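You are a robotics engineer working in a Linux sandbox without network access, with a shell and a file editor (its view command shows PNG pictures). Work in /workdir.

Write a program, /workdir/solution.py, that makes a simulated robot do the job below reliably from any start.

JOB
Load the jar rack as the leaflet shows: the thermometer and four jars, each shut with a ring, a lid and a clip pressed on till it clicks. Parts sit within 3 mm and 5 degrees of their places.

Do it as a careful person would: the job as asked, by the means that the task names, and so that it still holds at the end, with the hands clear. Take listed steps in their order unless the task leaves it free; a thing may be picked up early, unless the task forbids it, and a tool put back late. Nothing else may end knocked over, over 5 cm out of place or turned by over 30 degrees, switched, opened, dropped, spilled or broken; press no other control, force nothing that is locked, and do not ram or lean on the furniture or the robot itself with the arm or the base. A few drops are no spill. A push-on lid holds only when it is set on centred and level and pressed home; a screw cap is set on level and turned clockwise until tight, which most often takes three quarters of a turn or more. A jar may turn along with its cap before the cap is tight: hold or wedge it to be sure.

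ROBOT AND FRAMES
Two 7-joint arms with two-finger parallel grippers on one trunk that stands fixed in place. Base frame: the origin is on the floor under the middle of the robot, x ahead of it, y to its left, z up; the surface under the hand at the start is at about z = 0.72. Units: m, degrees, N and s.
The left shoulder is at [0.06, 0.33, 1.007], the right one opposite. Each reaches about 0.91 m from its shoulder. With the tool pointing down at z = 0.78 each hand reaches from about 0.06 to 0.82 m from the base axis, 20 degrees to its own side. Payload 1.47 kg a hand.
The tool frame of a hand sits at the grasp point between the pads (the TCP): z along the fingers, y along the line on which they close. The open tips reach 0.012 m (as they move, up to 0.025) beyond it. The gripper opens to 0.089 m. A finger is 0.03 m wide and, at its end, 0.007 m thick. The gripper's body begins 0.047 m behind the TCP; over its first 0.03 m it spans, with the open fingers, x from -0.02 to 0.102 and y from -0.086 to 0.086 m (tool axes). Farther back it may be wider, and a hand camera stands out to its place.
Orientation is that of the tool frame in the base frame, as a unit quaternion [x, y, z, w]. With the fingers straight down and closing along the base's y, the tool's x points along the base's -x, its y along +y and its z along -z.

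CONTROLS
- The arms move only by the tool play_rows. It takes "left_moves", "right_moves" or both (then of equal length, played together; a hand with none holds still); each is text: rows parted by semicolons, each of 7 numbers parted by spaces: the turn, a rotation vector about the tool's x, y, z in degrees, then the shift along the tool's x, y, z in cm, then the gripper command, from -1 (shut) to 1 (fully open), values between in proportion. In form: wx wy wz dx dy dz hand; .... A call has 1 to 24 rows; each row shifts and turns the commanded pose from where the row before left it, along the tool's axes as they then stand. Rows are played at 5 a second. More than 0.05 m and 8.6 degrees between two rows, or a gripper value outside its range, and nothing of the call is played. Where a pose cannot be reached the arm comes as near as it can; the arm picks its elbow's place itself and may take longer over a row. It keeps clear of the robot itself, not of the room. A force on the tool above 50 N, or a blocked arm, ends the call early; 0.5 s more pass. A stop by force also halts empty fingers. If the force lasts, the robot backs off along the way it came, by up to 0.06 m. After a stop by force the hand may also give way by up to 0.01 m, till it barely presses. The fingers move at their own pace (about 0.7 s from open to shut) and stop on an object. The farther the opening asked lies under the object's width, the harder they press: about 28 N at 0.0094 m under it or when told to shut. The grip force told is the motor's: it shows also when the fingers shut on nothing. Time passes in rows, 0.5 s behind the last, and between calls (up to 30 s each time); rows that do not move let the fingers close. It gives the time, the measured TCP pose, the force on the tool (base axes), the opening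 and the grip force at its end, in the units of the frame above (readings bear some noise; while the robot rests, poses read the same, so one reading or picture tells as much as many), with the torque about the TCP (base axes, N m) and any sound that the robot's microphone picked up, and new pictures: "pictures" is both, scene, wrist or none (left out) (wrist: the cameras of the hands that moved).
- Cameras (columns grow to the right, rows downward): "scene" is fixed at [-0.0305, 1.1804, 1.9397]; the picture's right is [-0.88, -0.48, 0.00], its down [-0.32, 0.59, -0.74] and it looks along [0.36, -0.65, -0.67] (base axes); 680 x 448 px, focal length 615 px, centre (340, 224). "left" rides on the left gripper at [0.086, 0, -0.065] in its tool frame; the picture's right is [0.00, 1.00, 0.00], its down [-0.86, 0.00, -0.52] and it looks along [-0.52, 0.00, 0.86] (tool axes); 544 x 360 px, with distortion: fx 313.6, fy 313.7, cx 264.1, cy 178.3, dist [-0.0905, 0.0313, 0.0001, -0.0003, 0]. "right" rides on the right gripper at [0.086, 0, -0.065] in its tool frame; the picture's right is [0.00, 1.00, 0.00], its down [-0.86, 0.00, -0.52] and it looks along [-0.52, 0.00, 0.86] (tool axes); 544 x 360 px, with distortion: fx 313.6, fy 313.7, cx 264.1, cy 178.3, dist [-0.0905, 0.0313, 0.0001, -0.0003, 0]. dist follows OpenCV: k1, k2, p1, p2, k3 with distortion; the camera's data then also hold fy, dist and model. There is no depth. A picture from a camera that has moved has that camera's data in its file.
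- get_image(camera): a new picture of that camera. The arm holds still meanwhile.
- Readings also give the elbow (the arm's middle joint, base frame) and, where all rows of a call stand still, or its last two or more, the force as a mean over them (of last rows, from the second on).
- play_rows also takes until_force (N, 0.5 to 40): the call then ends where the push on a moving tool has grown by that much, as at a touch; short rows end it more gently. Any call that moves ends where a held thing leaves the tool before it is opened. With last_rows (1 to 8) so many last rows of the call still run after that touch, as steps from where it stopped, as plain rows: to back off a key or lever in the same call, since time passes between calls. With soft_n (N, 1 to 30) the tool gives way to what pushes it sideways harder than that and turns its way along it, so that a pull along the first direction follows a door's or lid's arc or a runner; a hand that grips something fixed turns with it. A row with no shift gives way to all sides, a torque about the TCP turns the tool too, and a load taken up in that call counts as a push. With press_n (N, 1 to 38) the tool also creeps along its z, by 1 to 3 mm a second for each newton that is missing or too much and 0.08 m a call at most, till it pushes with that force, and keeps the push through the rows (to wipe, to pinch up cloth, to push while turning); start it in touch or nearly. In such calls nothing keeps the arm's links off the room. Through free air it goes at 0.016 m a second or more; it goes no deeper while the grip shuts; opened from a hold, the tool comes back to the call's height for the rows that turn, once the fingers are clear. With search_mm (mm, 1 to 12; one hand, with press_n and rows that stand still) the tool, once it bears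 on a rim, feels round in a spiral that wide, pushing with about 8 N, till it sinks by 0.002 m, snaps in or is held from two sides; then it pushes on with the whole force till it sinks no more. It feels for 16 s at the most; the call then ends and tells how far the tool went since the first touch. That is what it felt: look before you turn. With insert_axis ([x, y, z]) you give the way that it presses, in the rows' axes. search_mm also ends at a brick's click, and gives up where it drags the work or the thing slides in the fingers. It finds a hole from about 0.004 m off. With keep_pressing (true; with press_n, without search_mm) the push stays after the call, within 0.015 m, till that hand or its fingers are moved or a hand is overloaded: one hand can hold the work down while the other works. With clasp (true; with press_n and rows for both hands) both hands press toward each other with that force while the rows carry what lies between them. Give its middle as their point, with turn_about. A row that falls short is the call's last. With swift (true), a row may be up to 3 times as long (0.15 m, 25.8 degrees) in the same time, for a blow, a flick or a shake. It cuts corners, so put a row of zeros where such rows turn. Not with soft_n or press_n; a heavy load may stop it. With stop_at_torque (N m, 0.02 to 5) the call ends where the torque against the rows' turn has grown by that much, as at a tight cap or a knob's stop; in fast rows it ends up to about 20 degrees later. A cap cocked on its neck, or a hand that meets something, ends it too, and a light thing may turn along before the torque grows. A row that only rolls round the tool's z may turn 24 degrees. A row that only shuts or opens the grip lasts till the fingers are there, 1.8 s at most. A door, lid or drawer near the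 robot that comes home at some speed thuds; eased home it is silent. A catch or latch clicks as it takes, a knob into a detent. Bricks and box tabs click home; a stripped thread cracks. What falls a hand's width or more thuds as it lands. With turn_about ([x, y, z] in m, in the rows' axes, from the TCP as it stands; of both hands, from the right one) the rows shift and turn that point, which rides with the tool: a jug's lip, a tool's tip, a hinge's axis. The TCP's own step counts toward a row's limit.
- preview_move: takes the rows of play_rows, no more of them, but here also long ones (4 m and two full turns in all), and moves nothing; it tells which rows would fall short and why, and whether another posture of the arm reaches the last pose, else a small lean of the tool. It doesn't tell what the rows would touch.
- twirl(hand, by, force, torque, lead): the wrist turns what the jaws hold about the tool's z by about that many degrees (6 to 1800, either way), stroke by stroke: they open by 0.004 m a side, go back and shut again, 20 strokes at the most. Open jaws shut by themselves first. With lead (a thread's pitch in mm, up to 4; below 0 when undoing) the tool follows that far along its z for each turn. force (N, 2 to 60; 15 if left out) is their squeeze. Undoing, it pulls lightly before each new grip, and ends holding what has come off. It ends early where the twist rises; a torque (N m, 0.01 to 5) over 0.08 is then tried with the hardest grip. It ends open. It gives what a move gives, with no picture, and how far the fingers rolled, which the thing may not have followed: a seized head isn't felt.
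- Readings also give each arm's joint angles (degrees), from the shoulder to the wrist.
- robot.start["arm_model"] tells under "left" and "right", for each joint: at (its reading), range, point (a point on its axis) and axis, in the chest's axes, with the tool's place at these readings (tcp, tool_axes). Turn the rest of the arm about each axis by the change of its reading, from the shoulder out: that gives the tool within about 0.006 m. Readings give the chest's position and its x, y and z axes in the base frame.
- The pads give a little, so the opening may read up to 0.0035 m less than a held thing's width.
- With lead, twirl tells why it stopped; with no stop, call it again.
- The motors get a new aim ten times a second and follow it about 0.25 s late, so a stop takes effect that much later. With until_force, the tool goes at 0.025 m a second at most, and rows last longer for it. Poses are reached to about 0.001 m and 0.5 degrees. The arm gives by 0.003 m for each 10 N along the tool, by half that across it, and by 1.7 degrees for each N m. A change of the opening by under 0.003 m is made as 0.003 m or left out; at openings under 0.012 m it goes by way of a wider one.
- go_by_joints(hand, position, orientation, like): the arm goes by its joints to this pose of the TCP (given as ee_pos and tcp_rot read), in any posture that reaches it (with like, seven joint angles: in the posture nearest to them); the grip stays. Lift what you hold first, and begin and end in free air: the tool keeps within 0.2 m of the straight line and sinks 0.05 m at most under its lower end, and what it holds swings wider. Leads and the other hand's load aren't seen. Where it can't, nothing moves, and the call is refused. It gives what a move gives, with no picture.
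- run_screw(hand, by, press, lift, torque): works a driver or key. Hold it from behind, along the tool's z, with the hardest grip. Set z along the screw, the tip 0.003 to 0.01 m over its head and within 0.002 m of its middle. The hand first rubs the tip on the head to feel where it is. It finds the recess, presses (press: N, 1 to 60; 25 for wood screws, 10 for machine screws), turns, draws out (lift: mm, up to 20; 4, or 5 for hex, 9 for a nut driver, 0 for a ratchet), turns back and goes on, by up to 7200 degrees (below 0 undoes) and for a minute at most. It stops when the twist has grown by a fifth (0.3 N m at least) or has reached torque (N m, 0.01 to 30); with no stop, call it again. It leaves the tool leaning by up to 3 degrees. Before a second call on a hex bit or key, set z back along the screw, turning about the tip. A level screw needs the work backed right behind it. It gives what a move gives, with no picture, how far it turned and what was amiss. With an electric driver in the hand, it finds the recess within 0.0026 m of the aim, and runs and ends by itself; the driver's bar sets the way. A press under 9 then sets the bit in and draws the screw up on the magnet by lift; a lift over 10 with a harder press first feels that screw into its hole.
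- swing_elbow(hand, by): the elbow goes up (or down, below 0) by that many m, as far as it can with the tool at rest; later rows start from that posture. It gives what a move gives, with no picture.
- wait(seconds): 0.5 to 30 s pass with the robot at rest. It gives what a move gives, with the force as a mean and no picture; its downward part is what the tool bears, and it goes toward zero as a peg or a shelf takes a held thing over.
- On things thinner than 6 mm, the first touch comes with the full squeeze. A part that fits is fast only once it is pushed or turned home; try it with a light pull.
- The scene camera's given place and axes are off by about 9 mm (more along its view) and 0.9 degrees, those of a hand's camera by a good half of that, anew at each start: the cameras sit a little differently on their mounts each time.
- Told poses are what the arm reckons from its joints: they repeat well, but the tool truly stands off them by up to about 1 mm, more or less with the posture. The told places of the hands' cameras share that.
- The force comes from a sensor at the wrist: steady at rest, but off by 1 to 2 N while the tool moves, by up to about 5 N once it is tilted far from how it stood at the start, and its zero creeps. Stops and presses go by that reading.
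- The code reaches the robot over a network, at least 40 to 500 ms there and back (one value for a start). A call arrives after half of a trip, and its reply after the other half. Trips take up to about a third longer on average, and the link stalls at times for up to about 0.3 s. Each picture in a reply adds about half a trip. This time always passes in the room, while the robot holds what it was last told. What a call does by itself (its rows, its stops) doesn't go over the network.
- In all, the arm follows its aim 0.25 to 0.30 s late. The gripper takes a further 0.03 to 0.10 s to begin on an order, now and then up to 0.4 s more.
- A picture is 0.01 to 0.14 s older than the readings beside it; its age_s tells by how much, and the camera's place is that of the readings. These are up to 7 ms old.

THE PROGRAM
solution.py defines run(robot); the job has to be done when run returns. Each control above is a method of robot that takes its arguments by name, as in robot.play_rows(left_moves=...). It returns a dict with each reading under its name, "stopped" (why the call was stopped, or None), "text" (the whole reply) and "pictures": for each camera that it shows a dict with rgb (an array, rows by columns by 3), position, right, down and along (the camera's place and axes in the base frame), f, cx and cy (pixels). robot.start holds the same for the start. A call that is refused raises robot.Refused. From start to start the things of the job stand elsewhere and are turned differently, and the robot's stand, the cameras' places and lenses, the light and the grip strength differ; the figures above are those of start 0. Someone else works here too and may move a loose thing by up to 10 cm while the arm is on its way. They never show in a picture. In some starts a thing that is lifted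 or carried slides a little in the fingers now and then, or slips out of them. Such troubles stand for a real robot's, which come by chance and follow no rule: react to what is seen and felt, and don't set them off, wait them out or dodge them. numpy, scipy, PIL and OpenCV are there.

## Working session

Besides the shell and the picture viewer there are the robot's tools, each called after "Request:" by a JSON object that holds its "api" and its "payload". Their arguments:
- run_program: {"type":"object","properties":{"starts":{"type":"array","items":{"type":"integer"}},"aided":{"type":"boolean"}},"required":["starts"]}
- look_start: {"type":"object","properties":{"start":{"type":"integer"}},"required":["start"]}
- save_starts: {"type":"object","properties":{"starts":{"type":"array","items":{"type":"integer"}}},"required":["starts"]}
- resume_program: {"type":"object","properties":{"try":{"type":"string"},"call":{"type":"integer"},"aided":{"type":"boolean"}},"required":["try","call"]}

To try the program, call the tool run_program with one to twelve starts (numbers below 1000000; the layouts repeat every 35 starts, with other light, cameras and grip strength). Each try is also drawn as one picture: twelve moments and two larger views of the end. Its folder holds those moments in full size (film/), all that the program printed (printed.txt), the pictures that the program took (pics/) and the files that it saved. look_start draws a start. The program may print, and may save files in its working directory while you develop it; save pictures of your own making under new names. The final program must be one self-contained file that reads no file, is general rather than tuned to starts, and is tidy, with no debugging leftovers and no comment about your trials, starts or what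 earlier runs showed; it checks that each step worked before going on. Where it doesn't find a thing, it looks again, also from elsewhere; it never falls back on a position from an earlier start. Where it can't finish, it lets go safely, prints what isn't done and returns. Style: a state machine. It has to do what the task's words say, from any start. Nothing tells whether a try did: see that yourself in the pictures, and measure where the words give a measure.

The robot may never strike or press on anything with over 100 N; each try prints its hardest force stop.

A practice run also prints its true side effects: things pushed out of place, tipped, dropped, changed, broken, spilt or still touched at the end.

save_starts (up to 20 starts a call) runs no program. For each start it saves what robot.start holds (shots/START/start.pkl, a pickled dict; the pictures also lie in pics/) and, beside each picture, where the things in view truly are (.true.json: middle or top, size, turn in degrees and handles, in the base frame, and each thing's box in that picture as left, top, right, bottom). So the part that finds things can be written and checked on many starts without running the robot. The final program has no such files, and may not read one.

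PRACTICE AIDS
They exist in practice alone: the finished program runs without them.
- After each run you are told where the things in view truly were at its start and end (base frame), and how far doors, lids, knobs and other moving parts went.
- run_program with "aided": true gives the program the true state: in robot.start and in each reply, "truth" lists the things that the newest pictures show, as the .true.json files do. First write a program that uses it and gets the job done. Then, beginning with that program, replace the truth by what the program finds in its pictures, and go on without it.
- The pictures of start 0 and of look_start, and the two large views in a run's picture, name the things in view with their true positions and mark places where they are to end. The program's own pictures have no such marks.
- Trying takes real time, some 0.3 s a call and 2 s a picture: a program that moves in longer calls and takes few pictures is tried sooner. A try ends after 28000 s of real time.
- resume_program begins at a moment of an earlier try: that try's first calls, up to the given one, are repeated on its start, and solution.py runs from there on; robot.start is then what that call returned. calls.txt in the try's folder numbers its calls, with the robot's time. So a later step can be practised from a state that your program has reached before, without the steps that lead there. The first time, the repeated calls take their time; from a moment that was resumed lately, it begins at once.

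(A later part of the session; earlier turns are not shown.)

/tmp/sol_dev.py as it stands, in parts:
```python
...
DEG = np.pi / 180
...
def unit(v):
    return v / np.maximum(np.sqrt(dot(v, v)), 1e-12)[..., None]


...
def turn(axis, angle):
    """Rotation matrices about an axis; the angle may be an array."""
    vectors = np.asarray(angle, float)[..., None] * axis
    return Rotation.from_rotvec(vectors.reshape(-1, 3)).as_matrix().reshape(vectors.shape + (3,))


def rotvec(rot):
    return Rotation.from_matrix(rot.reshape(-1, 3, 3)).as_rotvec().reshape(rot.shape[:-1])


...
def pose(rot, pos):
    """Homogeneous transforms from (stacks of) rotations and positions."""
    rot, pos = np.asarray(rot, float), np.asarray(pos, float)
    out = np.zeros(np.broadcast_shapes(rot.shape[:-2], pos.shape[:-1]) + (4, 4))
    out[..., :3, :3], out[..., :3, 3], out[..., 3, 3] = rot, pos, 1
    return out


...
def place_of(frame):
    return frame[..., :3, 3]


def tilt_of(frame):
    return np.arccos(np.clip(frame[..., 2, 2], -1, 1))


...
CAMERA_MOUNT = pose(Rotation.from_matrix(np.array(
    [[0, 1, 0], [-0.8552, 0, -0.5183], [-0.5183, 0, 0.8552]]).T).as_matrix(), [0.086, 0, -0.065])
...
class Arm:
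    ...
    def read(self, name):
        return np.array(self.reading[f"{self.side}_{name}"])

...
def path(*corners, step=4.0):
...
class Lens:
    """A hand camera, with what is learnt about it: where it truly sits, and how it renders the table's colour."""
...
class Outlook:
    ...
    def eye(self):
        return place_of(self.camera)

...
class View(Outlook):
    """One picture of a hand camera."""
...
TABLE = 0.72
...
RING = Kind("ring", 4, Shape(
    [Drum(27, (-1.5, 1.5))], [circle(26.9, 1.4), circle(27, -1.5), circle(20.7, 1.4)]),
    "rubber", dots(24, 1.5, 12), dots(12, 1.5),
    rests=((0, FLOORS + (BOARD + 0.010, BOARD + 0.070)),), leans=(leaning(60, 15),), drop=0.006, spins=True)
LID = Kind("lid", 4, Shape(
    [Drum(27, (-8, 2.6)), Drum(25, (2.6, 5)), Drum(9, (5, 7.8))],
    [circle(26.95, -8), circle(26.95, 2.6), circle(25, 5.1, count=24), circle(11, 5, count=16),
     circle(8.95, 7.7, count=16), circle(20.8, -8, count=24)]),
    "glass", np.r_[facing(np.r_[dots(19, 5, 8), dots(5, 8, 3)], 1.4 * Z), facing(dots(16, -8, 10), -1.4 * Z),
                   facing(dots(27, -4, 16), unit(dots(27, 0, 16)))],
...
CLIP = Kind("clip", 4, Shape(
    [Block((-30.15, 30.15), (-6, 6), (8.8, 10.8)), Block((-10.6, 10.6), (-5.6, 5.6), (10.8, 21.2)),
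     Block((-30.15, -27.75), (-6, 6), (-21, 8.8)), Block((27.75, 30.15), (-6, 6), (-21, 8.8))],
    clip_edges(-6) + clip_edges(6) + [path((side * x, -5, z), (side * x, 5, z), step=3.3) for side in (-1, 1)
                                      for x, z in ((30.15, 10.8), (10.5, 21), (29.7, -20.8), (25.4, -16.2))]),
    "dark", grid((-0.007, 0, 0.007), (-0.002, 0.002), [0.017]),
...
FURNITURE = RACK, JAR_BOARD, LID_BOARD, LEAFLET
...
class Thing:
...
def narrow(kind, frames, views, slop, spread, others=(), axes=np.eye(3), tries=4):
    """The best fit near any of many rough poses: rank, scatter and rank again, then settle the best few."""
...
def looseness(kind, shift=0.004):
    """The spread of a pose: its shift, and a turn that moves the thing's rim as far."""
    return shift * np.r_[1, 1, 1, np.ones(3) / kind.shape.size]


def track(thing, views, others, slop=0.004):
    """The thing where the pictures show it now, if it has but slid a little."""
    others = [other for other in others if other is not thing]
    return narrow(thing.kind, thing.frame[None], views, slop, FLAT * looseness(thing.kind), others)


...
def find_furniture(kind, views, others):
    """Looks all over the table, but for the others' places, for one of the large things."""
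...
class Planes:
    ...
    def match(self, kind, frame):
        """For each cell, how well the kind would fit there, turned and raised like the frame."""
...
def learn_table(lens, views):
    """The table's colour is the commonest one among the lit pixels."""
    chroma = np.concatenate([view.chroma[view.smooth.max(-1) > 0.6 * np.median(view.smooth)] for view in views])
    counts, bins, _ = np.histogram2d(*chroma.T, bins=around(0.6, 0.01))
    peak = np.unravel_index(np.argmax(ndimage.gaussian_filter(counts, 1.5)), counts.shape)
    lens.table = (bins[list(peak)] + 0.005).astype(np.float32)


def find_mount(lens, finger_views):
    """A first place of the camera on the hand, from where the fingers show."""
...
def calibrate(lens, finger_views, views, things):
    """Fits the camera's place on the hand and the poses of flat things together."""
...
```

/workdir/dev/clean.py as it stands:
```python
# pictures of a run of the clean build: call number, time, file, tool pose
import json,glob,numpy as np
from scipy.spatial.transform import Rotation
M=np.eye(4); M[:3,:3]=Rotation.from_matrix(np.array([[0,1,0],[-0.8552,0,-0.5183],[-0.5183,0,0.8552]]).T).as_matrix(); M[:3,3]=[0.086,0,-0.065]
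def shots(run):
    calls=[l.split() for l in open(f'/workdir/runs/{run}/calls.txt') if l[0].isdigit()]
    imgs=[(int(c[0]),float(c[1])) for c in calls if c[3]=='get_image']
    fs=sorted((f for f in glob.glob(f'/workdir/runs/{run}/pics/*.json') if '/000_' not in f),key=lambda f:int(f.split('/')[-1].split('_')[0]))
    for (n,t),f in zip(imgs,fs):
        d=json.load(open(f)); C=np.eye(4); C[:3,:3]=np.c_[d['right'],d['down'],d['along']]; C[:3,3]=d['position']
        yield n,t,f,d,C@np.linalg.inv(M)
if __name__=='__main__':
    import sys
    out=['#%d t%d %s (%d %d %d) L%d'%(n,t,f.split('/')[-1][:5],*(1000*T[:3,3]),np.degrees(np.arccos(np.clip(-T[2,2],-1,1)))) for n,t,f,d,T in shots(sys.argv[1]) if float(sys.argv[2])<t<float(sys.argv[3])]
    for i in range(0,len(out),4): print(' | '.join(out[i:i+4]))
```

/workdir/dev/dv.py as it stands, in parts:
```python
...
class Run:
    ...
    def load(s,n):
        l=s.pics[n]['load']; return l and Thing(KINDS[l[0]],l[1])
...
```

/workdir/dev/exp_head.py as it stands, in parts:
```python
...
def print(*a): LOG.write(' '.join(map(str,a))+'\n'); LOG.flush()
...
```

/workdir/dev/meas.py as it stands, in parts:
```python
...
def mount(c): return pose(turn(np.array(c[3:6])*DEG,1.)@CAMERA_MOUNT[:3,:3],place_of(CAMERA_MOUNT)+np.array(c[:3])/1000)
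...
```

View /workdir/out/a.png

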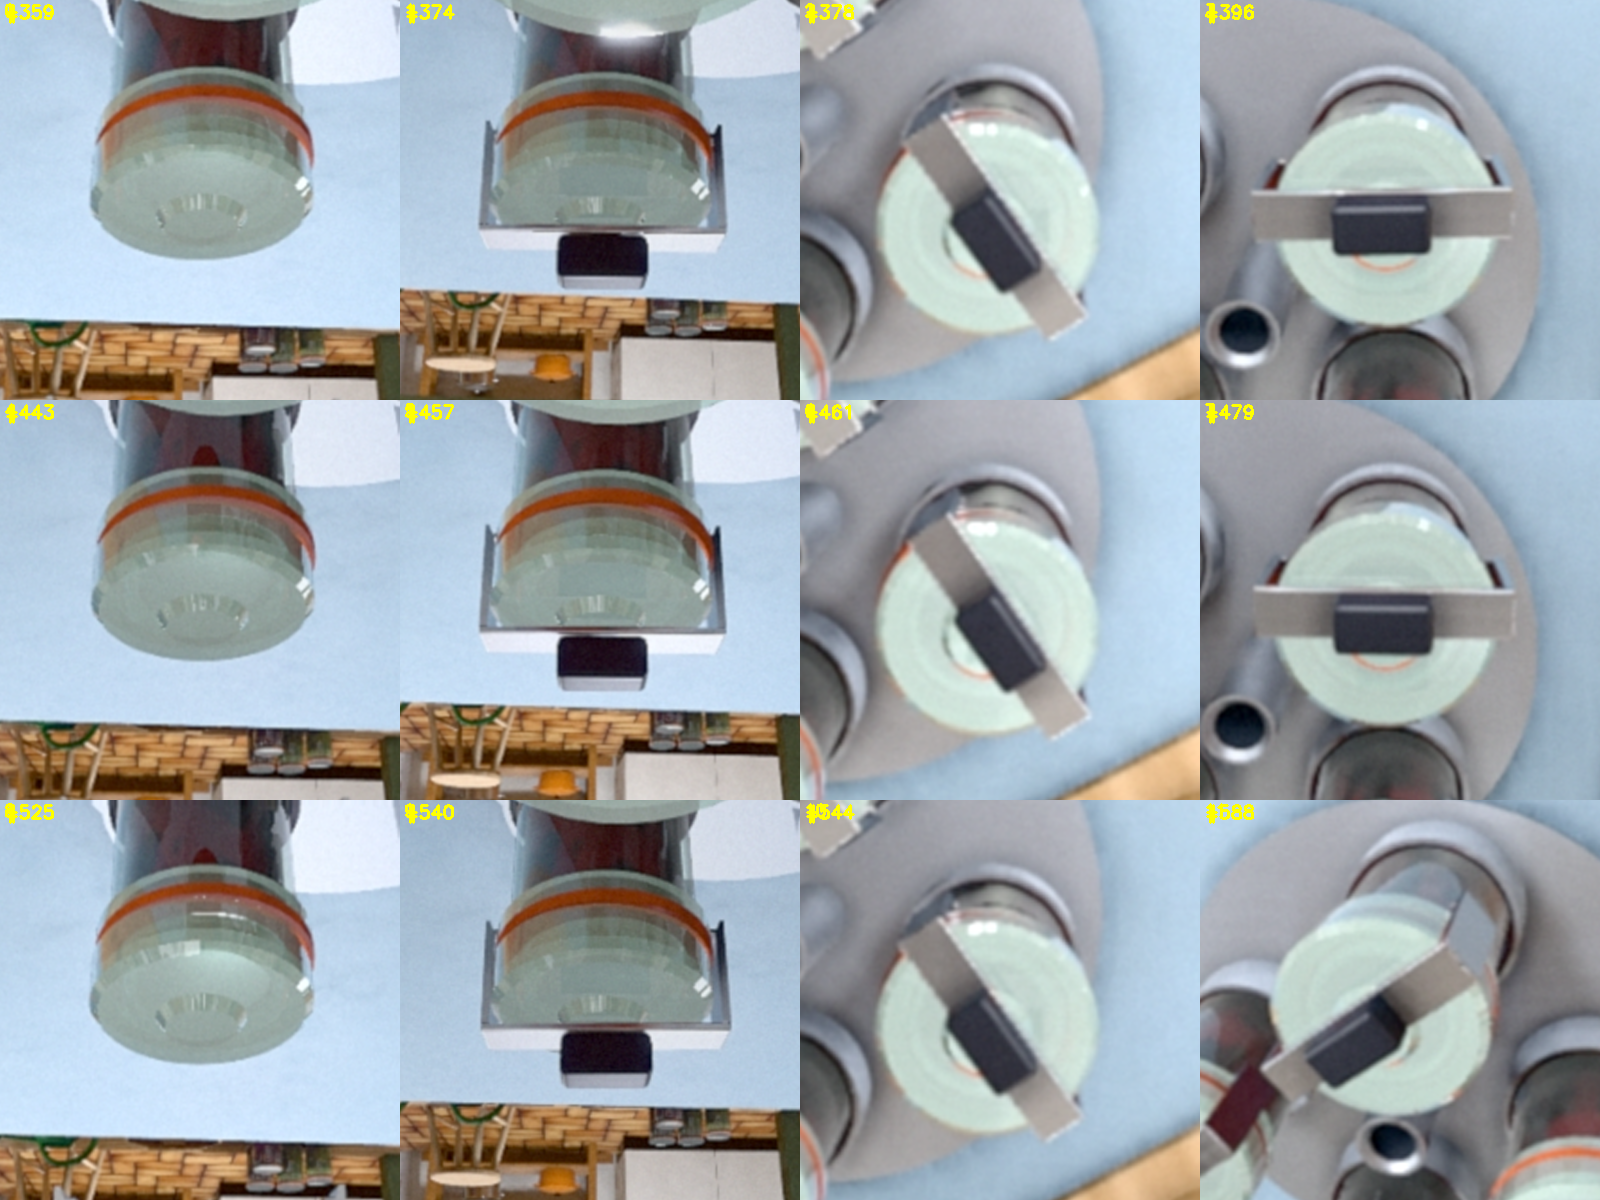

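View /workdir/out/b.png

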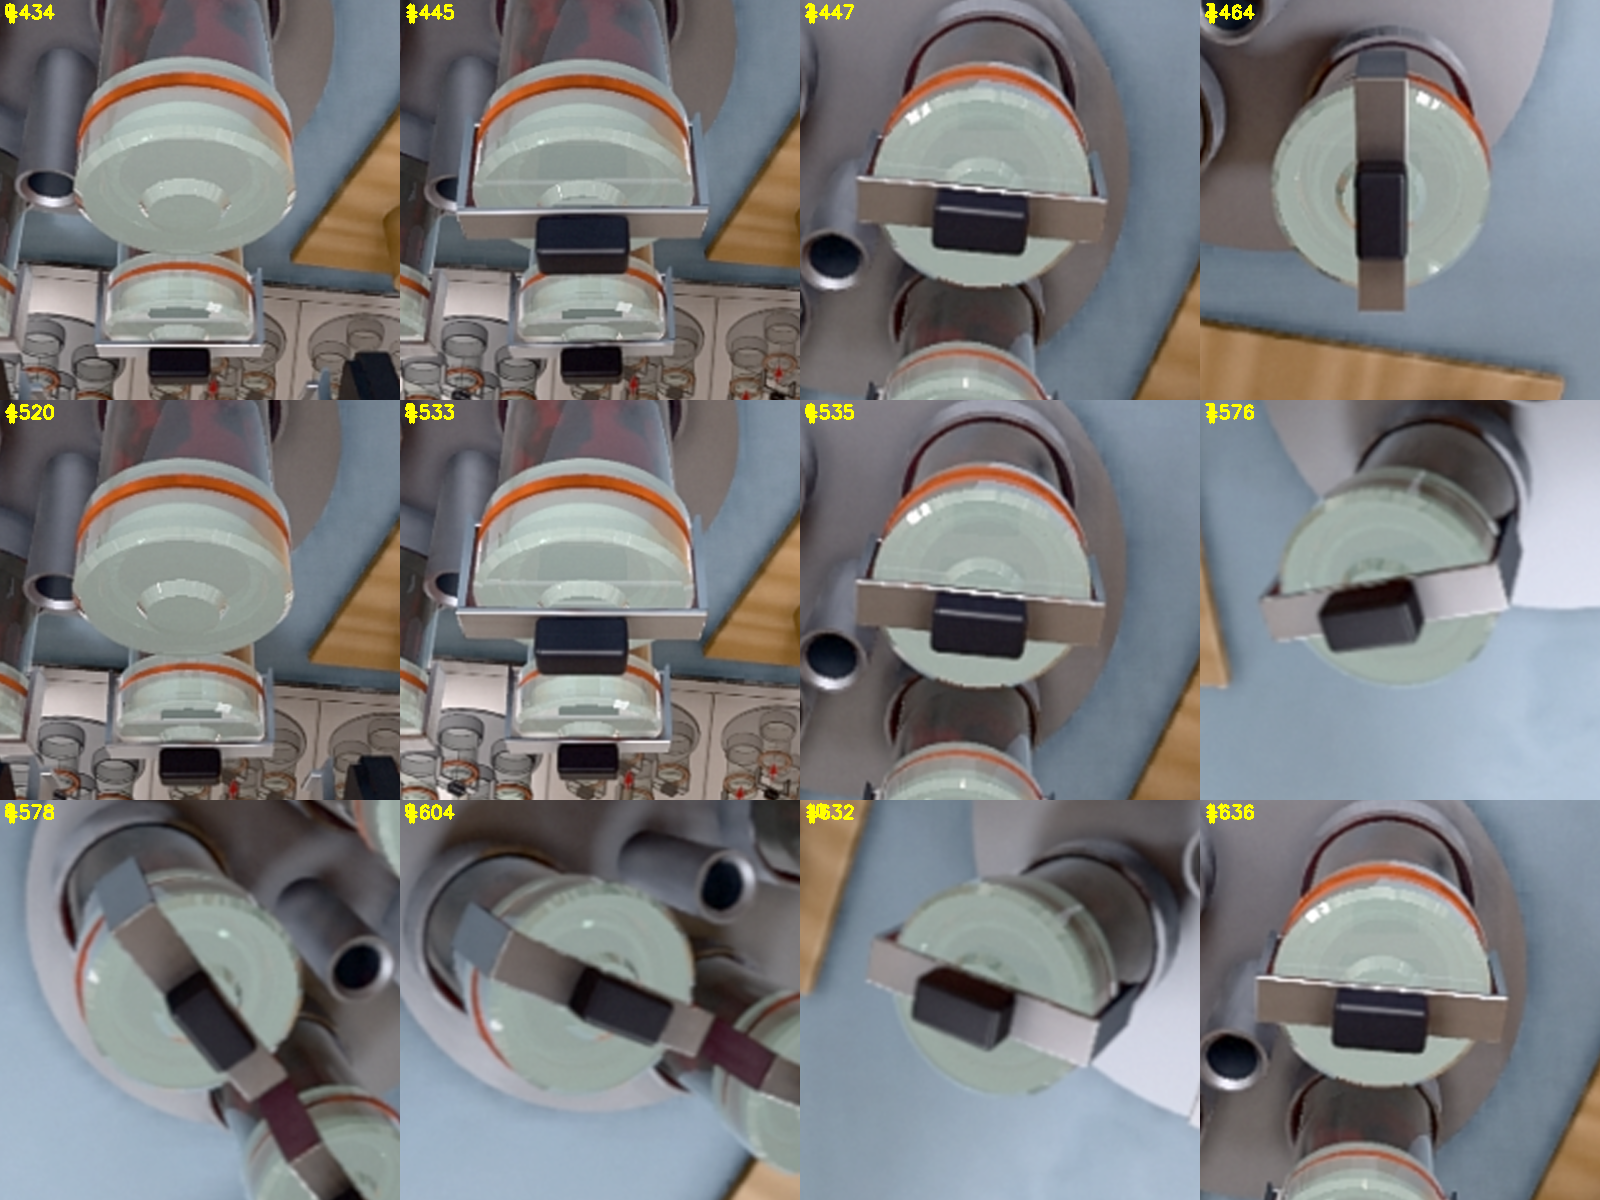

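```bash
cd /workdir; cat dev/mkres.py dev/resume.py; grep -n -A42 "MOVE clip.*seat [0-9]" runs/036_start128/log.txt | sed -n 1,48p | cut -c1-200; grep -c PRESS_HOME runs/03*/log.txt | grep -v ':0'
```

```text
# mkres.py START "x,y,level;..." : writes dev/resume.py with what robot.start lacks on resuming, and the stacks
import pickle,sys
s=pickle.load(open('/workdir/shots/%s/start.pkl'%sys.argv[1],'rb'))
levels=[[float(x) for x in p.split(',')] for p in sys.argv[2].split(';')] if len(sys.argv)>2 else []
pics={k:{n:(v[n] if n!='dist' else list(v[n])) for n in ('f','fy','cx','cy','dist')} for k,v in s['pictures'].items() if k!='scene'}
open('/workdir/dev/resume.py','w').write('''

_run, _so = run, Job.sort_out
def _sort_out(self, views):
    b = self.bench
    if not b.seated:
        for x, y, level in %r:
            seat = min(range(4), key=lambda s: apart(place_of(b.seat_frame(JAR, s)), (x / 1000, y / 1000)))
            for kind in PARTS[:int(level)]: b.stacks[seat].append(Thing(kind, b.seat_frame(kind, seat), 1))
            if level == 4: b.clicked.add(seat)
    RACK.sure = 0.3
    return _so(self, views)
Job.sort_out = _sort_out
def run(robot):
    RACK.sure = 0.2
    pics = %r
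    for p in pics.values(): p['rgb'] = np.zeros((360, 544, 3))
    spy = type('R', (), {'__getattr__': lambda s, n: getattr(robot, n)})()
    spy.start = dict(robot.start, pictures=pics, arm_model=%r)
    spy.start.setdefault('chest position', %r); spy.start.setdefault('chest axes', %r)
    _run(spy)
'''%(levels,pics,s['arm_model'],s['chest position'],s['chest axes']))


_run, _so = run, Job.sort_out
def _sort_out(self, views):
    b = self.bench
    if not b.seated:
        for x, y, level in [[674.0, -34.0, 1.0], [588.0, -43.0, 1.0], [665.0, 51.0, 1.0]]:
            seat = min(range(4), key=lambda s: apart(place_of(b.seat_frame(JAR, s)), (x / 1000, y / 1000)))
            for kind in PARTS[:int(level)]: b.stacks[seat].append(Thing(kind, b.seat_frame(kind, seat), 1))
            if level == 4: b.clicked.add(seat)
    RACK.sure = 0.3
    return _so(self, views)
Job.sort_out = _sort_out
def run(robot):
    RACK.sure = 0.2
    pics = {'right': {'f': 313.6, 'fy': 313.7, 'cx': 264.1, 'cy': 178.3, 'dist': [np.float64(-0.0905), np.float64(0.0313), np.float64(0.0001), np.float64(-0.0003), np.float64(0.0)]}, 'left': {'f': 313.6, 'fy': 313.7, 'cx': 264.1, 'cy': 178.3, 'dist': [np.float64(-0.0905), np.float64(0.0313), np.float64(0.0001), np.float64(-0.0003), np.float64(0.0)]}}
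    for p in pics.values(): p['rgb'] = np.zeros((360, 544, 3))
    spy = type('R', (), {'__getattr__': lambda s, n: getattr(robot, n)})()
    spy.start = dict(robot.start, pictures=pics, arm_model={'left': {'at': [39.54, -13.28, -13.78, 122.4, -3.33, 70.53, -152.78], 'range': [[-175.0, 175.0], [-116.0, 118.0], [-175.0, 175.0], [-3.0, 181.0], [-175.0, 175.0], [-95.0, 178.0], [-175.0, 175.0]], 'point': [[0.06, 0.33, 0.0], [0.06, 0.33, 0.0], [0.0081, 0.3729, 0.2852], [0.0543, 0.3509, 0.2969], [0.3665, 0.1954, 0.2558], [0.3665, 0.1954, 0.2558], [0.4341, 0.1606, 0.1588]], 'axis': [[0.0, 0.0, -1.0], [0.6366, 0.7712, 0.0], [0.1772, -0.1463, -0.9732], [0.4395, 0.8966, -0.0547], [-0.8385, 0.4313, 0.333], [0.4575, 0.8892, 0.0001], [-0.0004, 0.0001, 1.0]], 'slides': [False, False, False, False, False, False, False], 'tcp': [0.4341, 0.1606, 0.009], 'tool_axes': [[-1.0, 0.0001, -0.0004], [0.0001, 1.0, -0.0001], [0.0004, -0.0001, -1.0]]}, 'right': {'at': [81.86, -26.31, -48.95, 120.54, -19.95, 78.19, -139.61], 'range': [[-175.0, 175.0], [-116.0, 118.0], [-175.0, 175.0], [-3.0, 181.0], [-175.0, 175.0], [-95.0, 178.0], [-175.0, 175.0]], 'point': [[0.06, -0.33, 0.0], [0.06, -0.33, 0.0], [0.0416, -0.4586, 0.2626], [0.0852, -0.4336, 0.2779], [0.3694, -0.2273, 0.2791], [0.3694, -0.2273, 0.2791], [0.4273, -0.1782, 0.1821]], 'axis': [[0.0, 0.0, 1.0], [-0.9899, 0.1415, 0.0], [-0.0627, -0.4388, 0.8964], [-0.5545, 0.7621, 0.3343], [0.7466, 0.633, -0.2048], [-0.6466, 0.7628, 0.0004], [-0.0003, 0.0002, -1.0]], 'slides': [False, False, False, False, False, False, False], 'tcp': [0.4273, -0.1781, 0.0323], 'tool_axes': [[-1.0, 0.0017, 0.0003], [0.0017, 1.0, 0.0002], [-0.0003, 0.0002, -1.0]]}})
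    spy.start.setdefault('chest position', [-0.0, 0.0001, 1.0069]); spy.start.setdefault('chest axes', [[1.0, -0.0002, 0.0], [0.0002, 1.0, 0.0], [0.0, 0.0, 1.0]])
    _run(spy)
424:  MOVE clip 0.70 (697.4 -177.3 735.0) t90.0 y-167.9 right hold 1 50>-40 seat 0 [764.5  60.  811. ] t0 held [-9.9  0.  21.5]
425-GRASP #322 t=652 cpu=130
426-  #324 swing_elbow 0.048163204932037074 [ 693.3 -169.   826.1] F [0.  0.8 0.3] gap 89.0/0.00 0.00N 
427-  #325 look right [ 42  62 -25  59 -26  78 115]
428-     narrow clip 0.66 (697.2 -176.8 735.0) t90.0 y-168.0
429-  #328 play_rows  [ 693.6 -165.6  757. ] F [0.  1.1 0.2] gap 80.0/80.30 0.00N 
430-    left 0.0 
431-  #329 play_rows  [ 693.6 -165.4  757.3] F [0.2 1.2 0.4] gap 60.2/50.80 23.20N 
432-  #330 play_rows  [ 693.8 -164.9  826.7] F [0.1 1.2 0.4] gap 50.9/50.80 0.10N stopped in row 7 (right hand): the held thing left the tool; stopped in row 7 (right hand): the held thing left the to
433-  TROUBLE the clip slipped out of the fingers
434-RECOVER #330 t=672 cpu=130
435-CHOOSE #333 t=676 cpu=130
436-INSPECT #333 t=676 cpu=130
437-SEARCH #333 t=676 cpu=130
438-  #335 look right [ 26  35 -19  82  11  66 125]
439-  #337 look right [ 31  43  -4  72 -28  63  30]
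440-     find_parts clip 0.58 (702.0 -191.7 750.2) t180.0 y3.7
441-CHOOSE #337 t=683 cpu=135
442-INSPECT #337 t=683 cpu=135
443-  #339 look right [ 18  45   0  71 -16  63  18]
444-  #341 look right [ 18  30  -8 100   5  37  75]
445-     find_parts clip 0.49 (702.1 -191.4 750.2) t180.0 y-176.6
446-     refit clip 0.49 (702.1 -191.4 750.2) t180.0 y-176.6
447-CHOOSE #341 t=693 cpu=139
448-  MOVE clip 0.58 (501.2 -208.0 726.0) t90.0 y26.4 ERR [ 0.2 -0.  -0. ] t90 y27.0 right hold 2 0>0 seat None [488.  148.5 726. ] t90 held [  0.  -15.   22.9]
449-GRASP #341 t=693 cpu=154
450-  #343 look right [  5  12   9 130  -3  39 -11]
451-     narrow clip 0.66 (501.1 -207.3 726.0) t90.0 y26.5 ERR [0.1 0.7 0. ] t90 y27.0
452-  #346 play_rows  [ 506.7 -221.   749.7] F [ 0.5 -0.1  0.4] gap 32.6/32.40 0.10N 
453-    left 0.0 
454-  #347 play_rows  [ 506.7 -221.1  749.5] F [ 0.6 -0.1  0.5] gap 12.8/2.90 23.80N 
455-CARRY #348 t=725 cpu=154
456-  #350 look right [39 40 11 85 -8 55 52]
457-     narrow clip 0.59 (488.1 148.8 788.9) t89.5 y-0.0 ERR [ 0.1  0.8 -1.1] t90 y0.0
458-     narrow clip 0.65 (487.9 148.9 788.9) t90.2 y-0.2 ERR [-0.1  0.9 -1.1] t90 y0.0
459-     narrow clip 0.64 (487.9 148.8 788.8) t89.4 y-0.1 ERR [-0.1  0.8 -1.2] t90 y0.0
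460-    load [ -0.3 -15.4  29.1] change [-0.3 -0.4  6.1] [-0.7  0.2  0. ]
461-PUT #350 t=728 cpu=154
462-  #351 play_rows  [487.4 133.1 818.5] F [0.2 0.1 0.6] gap 12.8/2.90 23.10N 
463-  #352 play_rows  [487.3 132.9 754.4] F [0.  0.1 0.8] gap 12.8/2.90 23.50N stopped in row 13 (right hand): the force on the tool change
464-    left -1.1 touch
465-VERIFY #355 t=738 cpu=154
466-  #357 look right [39 40 11 85 -8 56 52]
--
470:  MOVE clip 0.71 (488.6 148.1 726.0) t90.0 y-0.0 ERR [1.6 0.1 0. ] t90 y0.0 left hold 1 60>-30 seat 0 [764.5  60.  811. ] t0 held [-13.5   0.   16.2]
471-GRASP #357 t=739 cpu=156
472-  #361 look left [ 44  43  -1  92 -39  93 149]
473-     narrow clip 0.45 (487.1 148.2 726.0) t90.0 y0.1 ERR [0.1 0.2 0. ] t90 y0.0
runs/030_start59/log.txt:2
runs/031_start66/log.txt:2
runs/031_start69/log.txt:1
runs/031_start72/log.txt:2
runs/031_start73/log.txt:2
runs/031_start76/log.txt:4
runs/031_start79/log.txt:2
runs/032_start104/log.txt:2
runs/032_start48/log.txt:1
runs/032_start49/log.txt:2
runs/032_start51/log.txt:1
runs/032_start54/log.txt:1
runs/032_start58/log.txt:1
runs/032_start61/log.txt:2
runs/033_start63/log.txt:1
runs/033_start67/log.txt:2
runs/033_start68/log.txt:1
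runs/033_start70/log.txt:1
runs/033_start74/log.txt:1
runs/033_start85/log.txt:3
runs/033_start92/log.txt:2
runs/036_start121/log.txt:1
runs/036_start131/log.txt:1
```

```bash
cd /workdir; cat > dev/clipstat.py <<'E'
import re,glob,sys,numpy as np
np.set_printoptions(precision=1,suppress=True)
num=lambda s:np.array([float(x) for x in re.findall(r'-?\d+\.?\d*',s)])
for f in sorted(glob.glob('/workdir/runs/%s/log.txt'%sys.argv[1])):
    txt=open(f).read()
    for blk in re.split(r'\n(?=  MOVE )',txt)[1:]:
        m=re.match(r'  MOVE clip.* (left|right) hold (\d) (-?\d+)>(-?\d+) seat (\d)',blk)
        if not m or '\nPUT' not in blk: continue
        carry=blk.split('\nCARRY')[1].split('\nPUT')[0]; put=blk.split('\nPUT')[1].split('\nVERIFY')[0]
        lid=re.findall(r'narrow lid.*ERR \[(.*?)\]',carry); ld=re.findall(r'load \[(.*?)\] change \[(.*?)\] \[(.*?)\]',carry)
        ce=re.findall(r'narrow clip.*ERR \[(.*?)\]',carry)
        rows=[(num(a),num(b),'snap' in c) for a,b,c in re.findall(r'play_rows  \[(.*?)\] F \[(.*?)\](.*)',put)]
        left=re.findall(r'left (-?[\d.]+)',put)
        sn=[i for i,r in enumerate(rows) if r[2]]
        t=rows[1][0]; k=sn[0] if sn else int(np.argmax([r[1][2] for r in rows]))
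        print(f.split('/')[-2][1:].replace('_start','_'),m[1][0],m[2],'%4s'%m[4],'lid',num(lid[-1]) if lid else '-','clip',num(ce[0]) if ce else '-','chg',num(ld[-1][1])[[0,2]],num(ld[-1][2])[1],'left',left[0],'d',rows[k][0]-t,'F',rows[k][1].round(),'SNAP' if sn else 'no')
E
python dev/clipstat.py '03[16]*' | cut -c1-170
```

```text
31_42 l 1  -40 lid [-0.1  0.6 -0.3] clip [-0.1  0.2 -0.9] chg [-0.1 -0. ] 0.0 left -0.3 d [ 0.5 -0.1 -2. ] F [-5.  1. 18.] SNAP
31_42 r 1   30 lid [-0.6  0.1 -0.3] clip - chg [-0.2  0.3] -0.5 left 1.0 d [  1.3   0.3 -11.9] F [ 2.  0. 15.] SNAP
31_42 l 1  -20 lid [ 0.3  0.8 -0.3] clip - chg [0.1 0.5] 0.2 left -0.2 d [-0.6  0.  -2.5] F [-3.  3. 21.] SNAP
31_42 l 1  -40 lid [ 0.8  0.8 -0.3] clip [ 0.4  0.4 -1. ] chg [0.1 0.2] -0.5 left -1.0 d [-0.2 -0.5 -9. ] F [-1. -0. 19.] SNAP
31_46 r 1  -40 lid [-0.  -0.9 -0.3] clip [-0.1 -0.9 -0.7] chg [-0.3 -0. ] -0.4 left -0.5 d [ 0.3  0.  -1.8] F [-5. -3. 20.] SNAP
31_46 r 1  -60 lid [ 0.3 -0.6 -0.3] clip [ 0.2 -0.9 -0.8] chg [0.2 0.3] -0.1 left -1.4 d [ 0.4  0.6 -2. ] F [-4. -2. 19.] SNAP
31_46 r 1  -60 lid [-0.4 -0.9 -0.3] clip - chg [-0.2  0.3] -0.5 left -1.6 d [ 0.3 -0.2 -6.8] F [-2. -0. 17.] SNAP
31_46 r 1  -30 lid [ 0.7 -0.9 -0.3] clip - chg [-0.3 -0.1] -0.4 left -0.6 d [ 0.5  0.9 -3.6] F [-4. -2. 19.] SNAP
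31_52 r 1   20 lid [ 0.4 -0.2 -0.3] clip - chg [0.1 0.2] 0.0 left 0.9 d [ 0.5  0.  -8.9] F [ 2.  0. 18.] SNAP
31_52 l 0   40 lid [-0.   0.5 -0.3] clip [ 0.2  0.1 -4.4] chg [-2.9  2.9] 0.2 left -2.4 d [-0.2  0.  -1.8] F [-5.  3. 20.] SNAP
31_52 r 1  -30 lid [ 0.9  0.4 -0.3] clip [-0.2 -0.  -0.6] chg [ 0.6 -0.3] -0.2 left 0.3 d [-0.7 -0.3 -1.6] F [-4. -4. 13.] SNAP
31_52 r 1  -40 lid [ 0.9  0.3 -0.3] clip - chg [ 0.6 -0.2] -0.2 left -0.5 d [ 1.3  1.  -1.3] F [-2. -2. 17.] SNAP
31_66 r 1  -60 lid [-1.9  2.1 -0.3] clip [ 0.1  0.8 -2.4] chg [-0.1 -0.1] -0.4 left -1.4 d [ 0.8  0.5 -1.7] F [-4. -1. 19.] SNAP
31_66 r 1  -30 lid [-0.7  1.7 -0.3] clip [-0.3  1.1 -2.7] chg [-0.7 -0. ] 0.6 left -1.6 d [-0.3 -0.6 -7.1] F [-2. -2. 20.] SNAP
31_66 r 1  -60 lid [-0.9  1.6 -0.3] clip - chg [-0.3  1. ] -0.2 left -2.3 d [ 0.7  0.3 -1. ] F [-3. -2. 19.] no
31_66 r 1  -30 lid [ 0.3  1.7 -0.3] clip - chg [-0.1 -0.9] 1.4 left -0.6 d [ 1.5  1.6 -1.5] F [-3. -1. 18.] no
31_69 r 0   10 lid [ 0.3  0.1 -0.3] clip [ 0.7  0.5 -0.2] chg [-0.2  0.4] 0.5 left 0.9 d [-0.3  0.4 -1.7] F [-4. -4. 24.] SNAP
31_69 l 1  -40 lid [ 0.2 -0.4 -0.3] clip [-0.3 -0.3 -1.9] chg [0.1 0.3] 0.4 left -1.0 d [-0.2  0.5 -2.1] F [-7.  2. 21.] SNAP
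31_69 r 1  -30 lid [ 1.1  0.4 -0.3] clip - chg [ 0.5 -0.4] -0.5 left 1.0 d [ 0.7  0.7 -4. ] F [-2. -2. 20.] no
31_69 r 1   30 lid [ 1.1  0.9 -0.3] clip - chg [0. 0.] 0.0 left 29.6 d [-0.1 -0.5 -1.3] F [-1. -2. 11.] no
31_72 r 1  -30 lid [-1.  -0.4 -0.3] clip - chg [ 0.  -0.1] 0.1 left -0.2 d [ 1.1  1.3 -5. ] F [-2. -2. 18.] no
31_72 r 0  -10 lid [-1.2  0.6 -0.3] clip - chg [-0.1  2.3] -0.3 left -2.4 d [ 0.1  0.7 -1.7] F [-5. -1. 22.] SNAP
31_72 l 1  -40 lid [-1.1  0.7 -0.3] clip [ 0.5  0.8 -2.1] chg [ 0.  -0.3] -0.3 left -1.3 d [ 1.1 -0.9 -1.1] F [-3.  2. 17.] no
31_72 r 1  -60 lid [-1.1 -0.5 -0.3] clip [-0.9  0.1 -2.3] chg [-0.2  0.1] -0.5 left -0.8 d [ 0.6  0.7 -1.9] F [-2. -3. 12.] SNAP
31_73 r 1   30 lid [-0.3  0.9 -0.3] clip - chg [ 0.5 -0.2] 0.3 left -0.3 d [ 0.   0.3 -1. ] F [-3. -2. 19.] no
31_73 r 1  -30 lid [-0.6  0.2 -0.3] clip [-2.3  0.5 -0.8] chg [-0.4 -0.5] -0.1 left -0.5 d [-1.1  0.8 -2.2] F [-6. -1. 12.] SNAP
31_73 r 1   60 lid [-1.   0.9 -0.3] clip [-1.   0.1 -1.3] chg [0.6 0.9] 0.1 left 0.6 d [ 0.6  0.4 -1.5] F [-3. -1. 18.] no
31_73 l 1  -30 lid [ 0.  -0.2 -0.3] clip - chg [ 0.1 -0.1] -0.0 left 0.6 d [ 0.8 -1.3 -5.7] F [-1.  1. 18.] SNAP
31_75 r 1   40 lid [-0.5 -0.5 -0.3] clip - chg [ 1.7 -0.7] 0.9 left 0.9 d [-0.1 -0.4 -1.9] F [-6. -2. 16.] SNAP
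31_75 l 1  -30 lid [ 0.5 -0.1 -0.3] clip - chg [0.2 0.2] -0.2 left -0.3 d [ 0.9 -0.5 -3.5] F [-3.  2. 17.] SNAP
31_75 r 1  -60 lid [-2.2 -0.  -0.3] clip [-1.5  0.2 -2.2] chg [0.2 0.3] -0.3 left -1.8 d [ 1.7  0.8 -2.1] F [-4. -0. 19.] SNAP
31_75 l 1  -40 lid [ 0.4  0.4 -0.3] clip [-0.5  0.1 -1.2] chg [-0.1  0.3] -0.7 left -0.5 d [ 1.1 -1.  -1.4] F [-0.  2. 17.] SNAP
31_76 r 1   10 lid [-0.9  1.3 -0.3] clip [ 0.   0.8 -0.5] chg [ 0.8 -0.1] 0.1 left -0.1 d [ 1.1  1.1 -1.3] F [-3. -2. 20.] no
31_76 r 1  -60 lid [-0.4 -0.  -0.3] clip - chg [-0.5  0.3] 0.1 left -0.3 d [-0.8  0.8 -2.5] F [-4. -3. 18.] SNAP
31_76 r 1  -30 lid [-1.1  0.1 -0.3] clip [-0.4  0.3 -1.2] chg [-0.2  1. ] 1.9 left 0.2 d [ 0.7  0.7 -4.9] F [-2. -2. 19.] no
31_76 r 1  -60 lid [ 0.4 -0.  -0.3] clip - chg [1.9 2.2] -0.4 left -0.5 d [ 0.7  0.3 -3.7] F [-3. -2. 18.] no
31_79 r 1  -40 lid [-2.3 -0.1 -0.3] clip [-0.9  0.  -3. ] chg [-0.   0.5] -0.3 left -1.7 d [ 0.   0.3 -2. ] F [-0. -1. 17.] SNAP
31_79 r 1  -30 lid [-1.6  0.  -0.3] clip [-1.2  0.2 -1.7] chg [0.1 0.6] -0.3 left -1.8 d [ 0.5  0.1 -3.8] F [-2. -0. 17.] SNAP
31_79 l 1  -30 lid [ 0.2  0.3 -0.3] clip - chg [3.  2.3] -0.1 left -0.6 d [ 0.2  0.1 -5.6] F [ 1.  2. 19.] no
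31_79 r 0    0 lid [ 0.4  0.4 -0.3] clip - chg [-0.   0.2] 0.0 left 5.2 d [-0.1  0.9 -1.1] F [-4. -2. 19.] SNAP
31_79 l 1  -30 lid [ 0.4  0.9 -0.3] clip - chg [ 0.  -0.1] 0.0 left 0.7 d [-0.3  0.  -5.9] F [-1.  3. 18.] no
36_121 r 1   30 lid [ 1.1  0.1 -0.3] clip - chg [ 1.  -0.7] 0.6 left -2.1 d [-0.3  0.  -1.7] F [-5. -2. 16.] SNAP
36_121 l 1   10 lid [-0.2 -1.2 -0.3] clip [ 0.6 -0.9 -1.5] chg [0.2 0.6] -0.0 left -0.6 d [ 1.1 -0.4 -1.3] F [-5.  1. 21.] no
36_121 r 1   60 lid [ 0.5  0.1 -0.3] clip [ 0.6 -0.  -0.4] chg [0.3 0.5] 0.0 left 0.2 d [ 0.7  0.4 -2. ] F [-5. -3. 25.] SNAP
36_121 r 1  -40 lid [ 0.4  0.1 -0.3] clip - chg [1.6 1. ] -0.1 left -0.4 d [-0.7 -0.2 -2.3] F [-6. -3. 19.] SNAP
36_126 r 0   10 lid [ 0.8 -1.1 -0.3] clip - chg [-0.5  0.1] 0.2 left -0.2 d [-0.1 -0.2 -1.7] F [-6. -4. 23.] SNAP
36_126 r 0    0 lid [ 0.7 -1.2 -0.3] clip [ 1.2 -1.4 -2.1] chg [ 0.1 -0.3] 0.1 left -1.5 d [ 0.3  0.7 -1.3] F [-4. -3. 18.] SNAP
36_126 r 1  -30 lid [-0.  -1.2 -0.3] clip [ 1.3 -1.3 -2.7] chg [-0. -0.] -0.0 left -0.4 d [ 0.9  0.9 -3.6] F [-3. -2. 14.] SNAP
36_126 r 1  -30 lid [-0.5 -1.  -0.3] clip - chg [ 0.3 -0.2] 3.8 left -1.1 d [ 0.8  0.6 -2.8] F [-3. -2. 13.] SNAP
36_128 l 1  -30 lid [ 0.2 -0.1 -0.3] clip [-0.7 -0.7 -1.1] chg [ 0.2 -0.3] -0.3 left -0.4 d [ 0.6 -0.2 -3.9] F [-2.  1. 15.] SNAP
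36_128 l 1  -30 lid [ 0.2 -1.3 -0.3] clip - chg [ 0.2 -0.1] -0.1 left 1.3 d [-0.2 -0.1 -2.3] F [-5.  2. 16.] SNAP
36_128 r 1  -30 lid [ 1.1  0.  -0.3] clip [ 0.4 -0.8 -1.3] chg [-0.1 -0.1] 0.1 left -0.0 d [-0.5  0.8 -6.4] F [-2. -1. 16.] SNAP
36_128 r 1  -40 lid [-0.3  0.1 -0.3] clip - chg [0.1 0.2] -0.6 left -1.4 d [ 0.4  0.6 -6.4] F [ 0.  0. 18.] SNAP
36_131 r 1   10 lid [-1.1 -0.2 -0.3] clip - chg [0.3 0.5] 0.0 left -0.8 d [ 0.4  1.  -2.1] F [-5. -1. 15.] SNAP
36_131 r 1  -40 lid [-0.3 -0.1 -0.3] clip [-1.2  0.  -1.2] chg [ 1.2 -0.5] 0.1 left -0.2 d [-0.2  0.3 -2.1] F [-2. -2. 14.] SNAP
36_131 r 1  -30 lid [-0.9  0.  -0.3] clip [-0.9 -0.1 -2. ] chg [1.6 0.7] 0.7 left -0.5 d [ 0.3  0.4 -2.3] F [-3. -3. 22.] no
36_132 r 0    0 lid [-0.1 -0.9 -0.3] clip - chg [-0.6  0.8] 0.4 left -0.3 d [ 0.7  0.3 -1.7] F [-3. -2. 27.] SNAP
36_132 l 1  -30 lid [-0.2 -0.3 -0.3] clip [-0.2  0.3 -2.3] chg [-0.5  0.5] 1.6 left -1.4 d [ 0.6 -1.  -2.1] F [-1.  2. 13.] SNAP
36_132 r 1  -30 lid [-1.6 -0.1 -0.3] clip - chg [0.1 1.9] -0.8 left -0.0 d [ 0.3  0.1 -3.2] F [-6. -4. 20.] SNAP
36_132 l 1  -40 lid [-0.7  0.5 -0.3] clip [-0.4  0.3 -1.5] chg [ 0.8 -0.4] -0.3 left -0.7 d [ 0.3 -0.5 -1.9] F [-1.  1. 16.] SNAP
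```

```bash
cd /workdir; cat >> dev/clean.py <<'E'
def rebuild(run):
    """views by call number, calibrated as the program did"""
    import cv2,pickle,os,sol_dev as S
    sh=list(shots(run)); L={}; V={}; order=[]
    for i,(n,t,f,d,T) in enumerate(sh):
        side=f.split('_')[-1][:-5]; rgb=cv2.imread(f[:-5]+'.png')[...,::-1].copy(); pic=dict(d,rgb=rgb)
        L.setdefault(side,S.Lens(pic)); v=S.View(pic,L[side],.03 if i in(3,7) else .0888); v.rgb=rgb; v.side=side; V[n]=v; order.append(v)
    c=f'/tmp/reb_{run}.pkl'
    if not os.path.exists(c):
        vs={'left':order[0:3],'right':order[4:7]}; cu={'left':order[2:4],'right':order[6:8]}
        for s in vs: S.learn_table(L[s],vs[s]); S.find_mount(L[s],cu[s])
        high=vs['left']+vs['right']; fur={}
        for k in S.FURNITURE: fur[k]=S.find_furniture(k,high,fur.values())
        for s,ar in(('right',order[8:11]),('left',order[11:14])):
            assert all(v.side==s for v in ar); S.calibrate(L[s],cu[s],vs[s]+ar,[fur[k] for k in S.FURNITURE[:3]])
        pickle.dump(({s:(l.mount,l.table) for s,l in L.items()},[fur[k].frame for k in S.FURNITURE]),open(c,'wb'))
    m,fr=pickle.load(open(c,'rb'))
    for s in L: L[s].mount,L[s].table=m[s]
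    return V,[S.Thing(k,f) for k,f in zip(S.FURNITURE,fr)]
E
dev/r <<'E'
from clean import *
def d(t): return '%.2f %s t%.1f'%(t.score,1000*t.place,tilt_of(t.frame)/DEG)
for run,c,yaw,ns in(('037_start164',(.7445,-.1035),94,dict(carry=(359,443,525),ver=(374,457,540),top=(378,396,461,544,588,590))),('037_start145',(.6365,.040),100,dict(carry=(434,520),ver=(445,533),top=(447,464,535,576,578)))):
    V,fur=rebuild(run); print(run,'rack',1000*fur[0].place, [ (s,1000*(place_of(l.mount)-place_of(CAMERA_MOUNT)),rotvec(l.mount[:3,:3].T@CAMERA_MOUNT[:3,:3])/DEG) for s,l in {v.side:v.lens for v in V.values()}.items()])
    lid=Thing(LID,pose(np.eye(3),(*c,TABLE+.0897))); ring=Thing(RING,pose(np.eye(3),(*c,TABLE+.0805))); clip=Thing(CLIP,pose(turn(Z,yaw*DEG),(c[0]+.004,c[1],TABLE+.091)))
    for kind,L in ns.items():
        for n in L:
            v=V[n]; o=[] if kind=='carry' else [clip]
            free=narrow(LID,lid.frame[None],[v],.003,looseness(LID)*(1,1,1,.001,.001,.001),o)
            print(kind,n,v.side[0],'elev %.0f'%np.degrees(np.arcsin(unit(v.eye-lid.place)[2])),'lid',d(track(lid,[v],o,.003)),'free',d(free),'ring',d(track(ring,[v],[lid]+o,.003)),'' if kind=='carry' else 'clip '+d(track(clip,[v],[lid])))
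E
```

```text
037_start164 rack [698.1 -64.6 720. ] [('left', array([-2. , -2.6,  0.7]), array([ 0. , -0.1,  0.2])), ('right', array([2.1, 4.6, 6.2]), array([-0.3,  0.1,  0.2]))]
carry 359 l elev 31 lid 0.36 [ 747.9 -104.8  809.7] t0.0 free 0.31 [ 746.3 -104.9  810.5] t0.0 ring 0.25 [ 742.5 -104.6  800.5] t0.0 
carry 443 l elev 31 lid 0.35 [ 748.2 -104.4  809.7] t0.0 free 0.35 [ 746.4 -104.5  810.7] t0.0 ring 0.18 [ 740.4 -105.8  800.5] t0.0 
carry 525 l elev 33 lid 0.39 [ 748.4 -104.7  809.7] t0.0 free 0.40 [ 746.8 -104.8  810.7] t0.0 ring 0.23 [ 741.2 -103.8  800.5] t0.0 
ver 374 l elev 28 lid 0.26 [ 747.8 -104.9  809.7] t0.0 free 0.23 [ 737.6 -104.3  806.1] t0.0 ring 0.24 [ 741.6 -102.8  800.5] t0.0 clip 0.44 [ 747.7 -104.4  811. ] t0.0
ver 457 l elev 30 lid 0.29 [ 748.  -104.8  809.7] t0.0 free 0.21 [ 742.2 -102.9  803.1] t0.0 ring 0.22 [ 741.2 -103.2  800.5] t0.0 clip 0.46 [ 748.9 -104.3  811. ] t0.0
ver 540 l elev 29 lid 0.19 [ 742.9 -103.9  809.7] t0.0 free 0.21 [ 741.8 -104.3  803.7] t0.0 ring 0.25 [ 742.8 -104.5  800.5] t0.0 clip 0.48 [ 746.6 -104.   811. ] t0.0
top 378 r elev 71 lid 0.39 [ 745.2 -104.2  809.7] t0.0 free 0.39 [ 745.  -104.3  808.8] t0.0 ring 0.06 [746.1 -96.  800.5] t0.0 clip 0.36 [ 748.1 -103.9  811. ] t0.0
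top 396 r elev 70 lid 0.40 [ 745.6 -104.2  809.7] t0.0 free 0.39 [ 745.7 -104.2  810.2] t0.0 ring 0.06 [ 752.  -106.6  800.5] t0.0 clip 0.41 [ 749.5 -103.4  811. ] t0.0
top 461 r elev 71 lid 0.39 [ 745.1 -104.1  809.7] t0.0 free 0.37 [ 745.  -104.3  808.9] t0.0 ring 0.06 [745.1 -95.8 800.5] t0.0 clip 0.36 [ 748.8 -103.3  811. ] t0.0
top 544 r elev 71 lid 0.37 [ 745.1 -104.2  809.7] t0.0 free 0.33 [ 744.9 -104.3  808.5] t0.0 ring 0.07 [746.2 -96.3 800.5] t0.0 clip 0.34 [ 746.9 -103.7  811. ] t0.0
top 588 r elev 57 lid 0.39 [ 745.5 -103.6  809.7] t0.0 free 0.39 [ 745.9 -104.1  810.7] t0.0 ring 0.05 [ 746.  -105.3  800.5] t0.0 clip 0.43 [ 748.  -104.8  811. ] t0.0
top 590 r elev 60 lid 0.37 [ 745.2 -104.2  809.7] t0.0 free 0.38 [ 745.3 -103.7  810.8] t0.0 ring 0.07 [ 744.7 -102.1  800.5] t0.0 clip 0.41 [ 748.1 -102.2  811. ] t0.0
037_start145 rack [683.6   4.9 720. ] [('left', array([-1.8,  3.2,  0.1]), array([ 0.3, -0.3,  0.3])), ('right', array([-1.9,  1.3,  4.2]), array([ 0.3, -0.4,  0. ]))]
carry 434 l elev 35 lid 0.57 [635.9  40.3 809.7] t0.0 free 0.58 [636.3  40.3 809.3] t0.0 ring 0.30 [629.5  38.1 800.5] t0.0 
carry 520 l elev 36 lid 0.55 [636.5  40.  809.7] t0.0 free 0.55 [636.8  40.  809.5] t0.0 ring 0.28 [630.2  38.5 800.5] t0.0 
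ver 445 l elev 36 lid 0.33 [636.7  40.  809.7] t0.0 free 0.33 [636.9  40.  809.5] t0.0 ring 0.31 [630.3  38.9 800.5] t0.0 clip 0.46 [634.2  38.7 811. ] t0.0
ver 533 l elev 35 lid 0.43 [636.4  40.  809.7] t0.0 free 0.38 [636.5  40.  809.6] t0.0 ring 0.30 [630.1  38.9 800.5] t0.0 clip 0.45 [634.1  38.4 811. ] t0.0
top 447 l elev 65 lid 0.44 [636.6  40.  809.7] t0.0 free 0.44 [637.   40.  808.8] t0.0 ring 0.14 [634.2  39.7 800.5] t0.0 clip 0.51 [637.   39.9 811. ] t0.0
top 464 l elev 70 lid 0.40 [636.5  39.7 809.7] t0.0 free 0.34 [636.5  40.  808.4] t0.0 ring 0.08 [636.5  40.5 800.5] t0.0 clip 0.60 [636.4  38.5 811. ] t0.0
top 535 l elev 65 lid 0.45 [636.8  39.8 809.7] t0.0 free 0.47 [637.2  39.9 808.7] t0.0 ring 0.15 [634.4  39.7 800.5] t0.0 clip 0.52 [638.1  39.7 811. ] t0.0
top 576 r elev 58 lid 0.36 [638.4  39.6 809.7] t0.0 free 0.37 [638.2  39.7 809.3] t0.0 ring 0.05 [638.1  37.1 800.5] t0.0 clip 0.43 [640.2  39.4 811. ] t0.0
top 578 r elev 60 lid 0.37 [637.9  40.  809.7] t0.0 free 0.36 [637.9  39.6 808.9] t0.0 ring 0.07 [637.1  41.1 800.5] t0.0 clip 0.51 [638.6  41.6 811. ] t0.0
```

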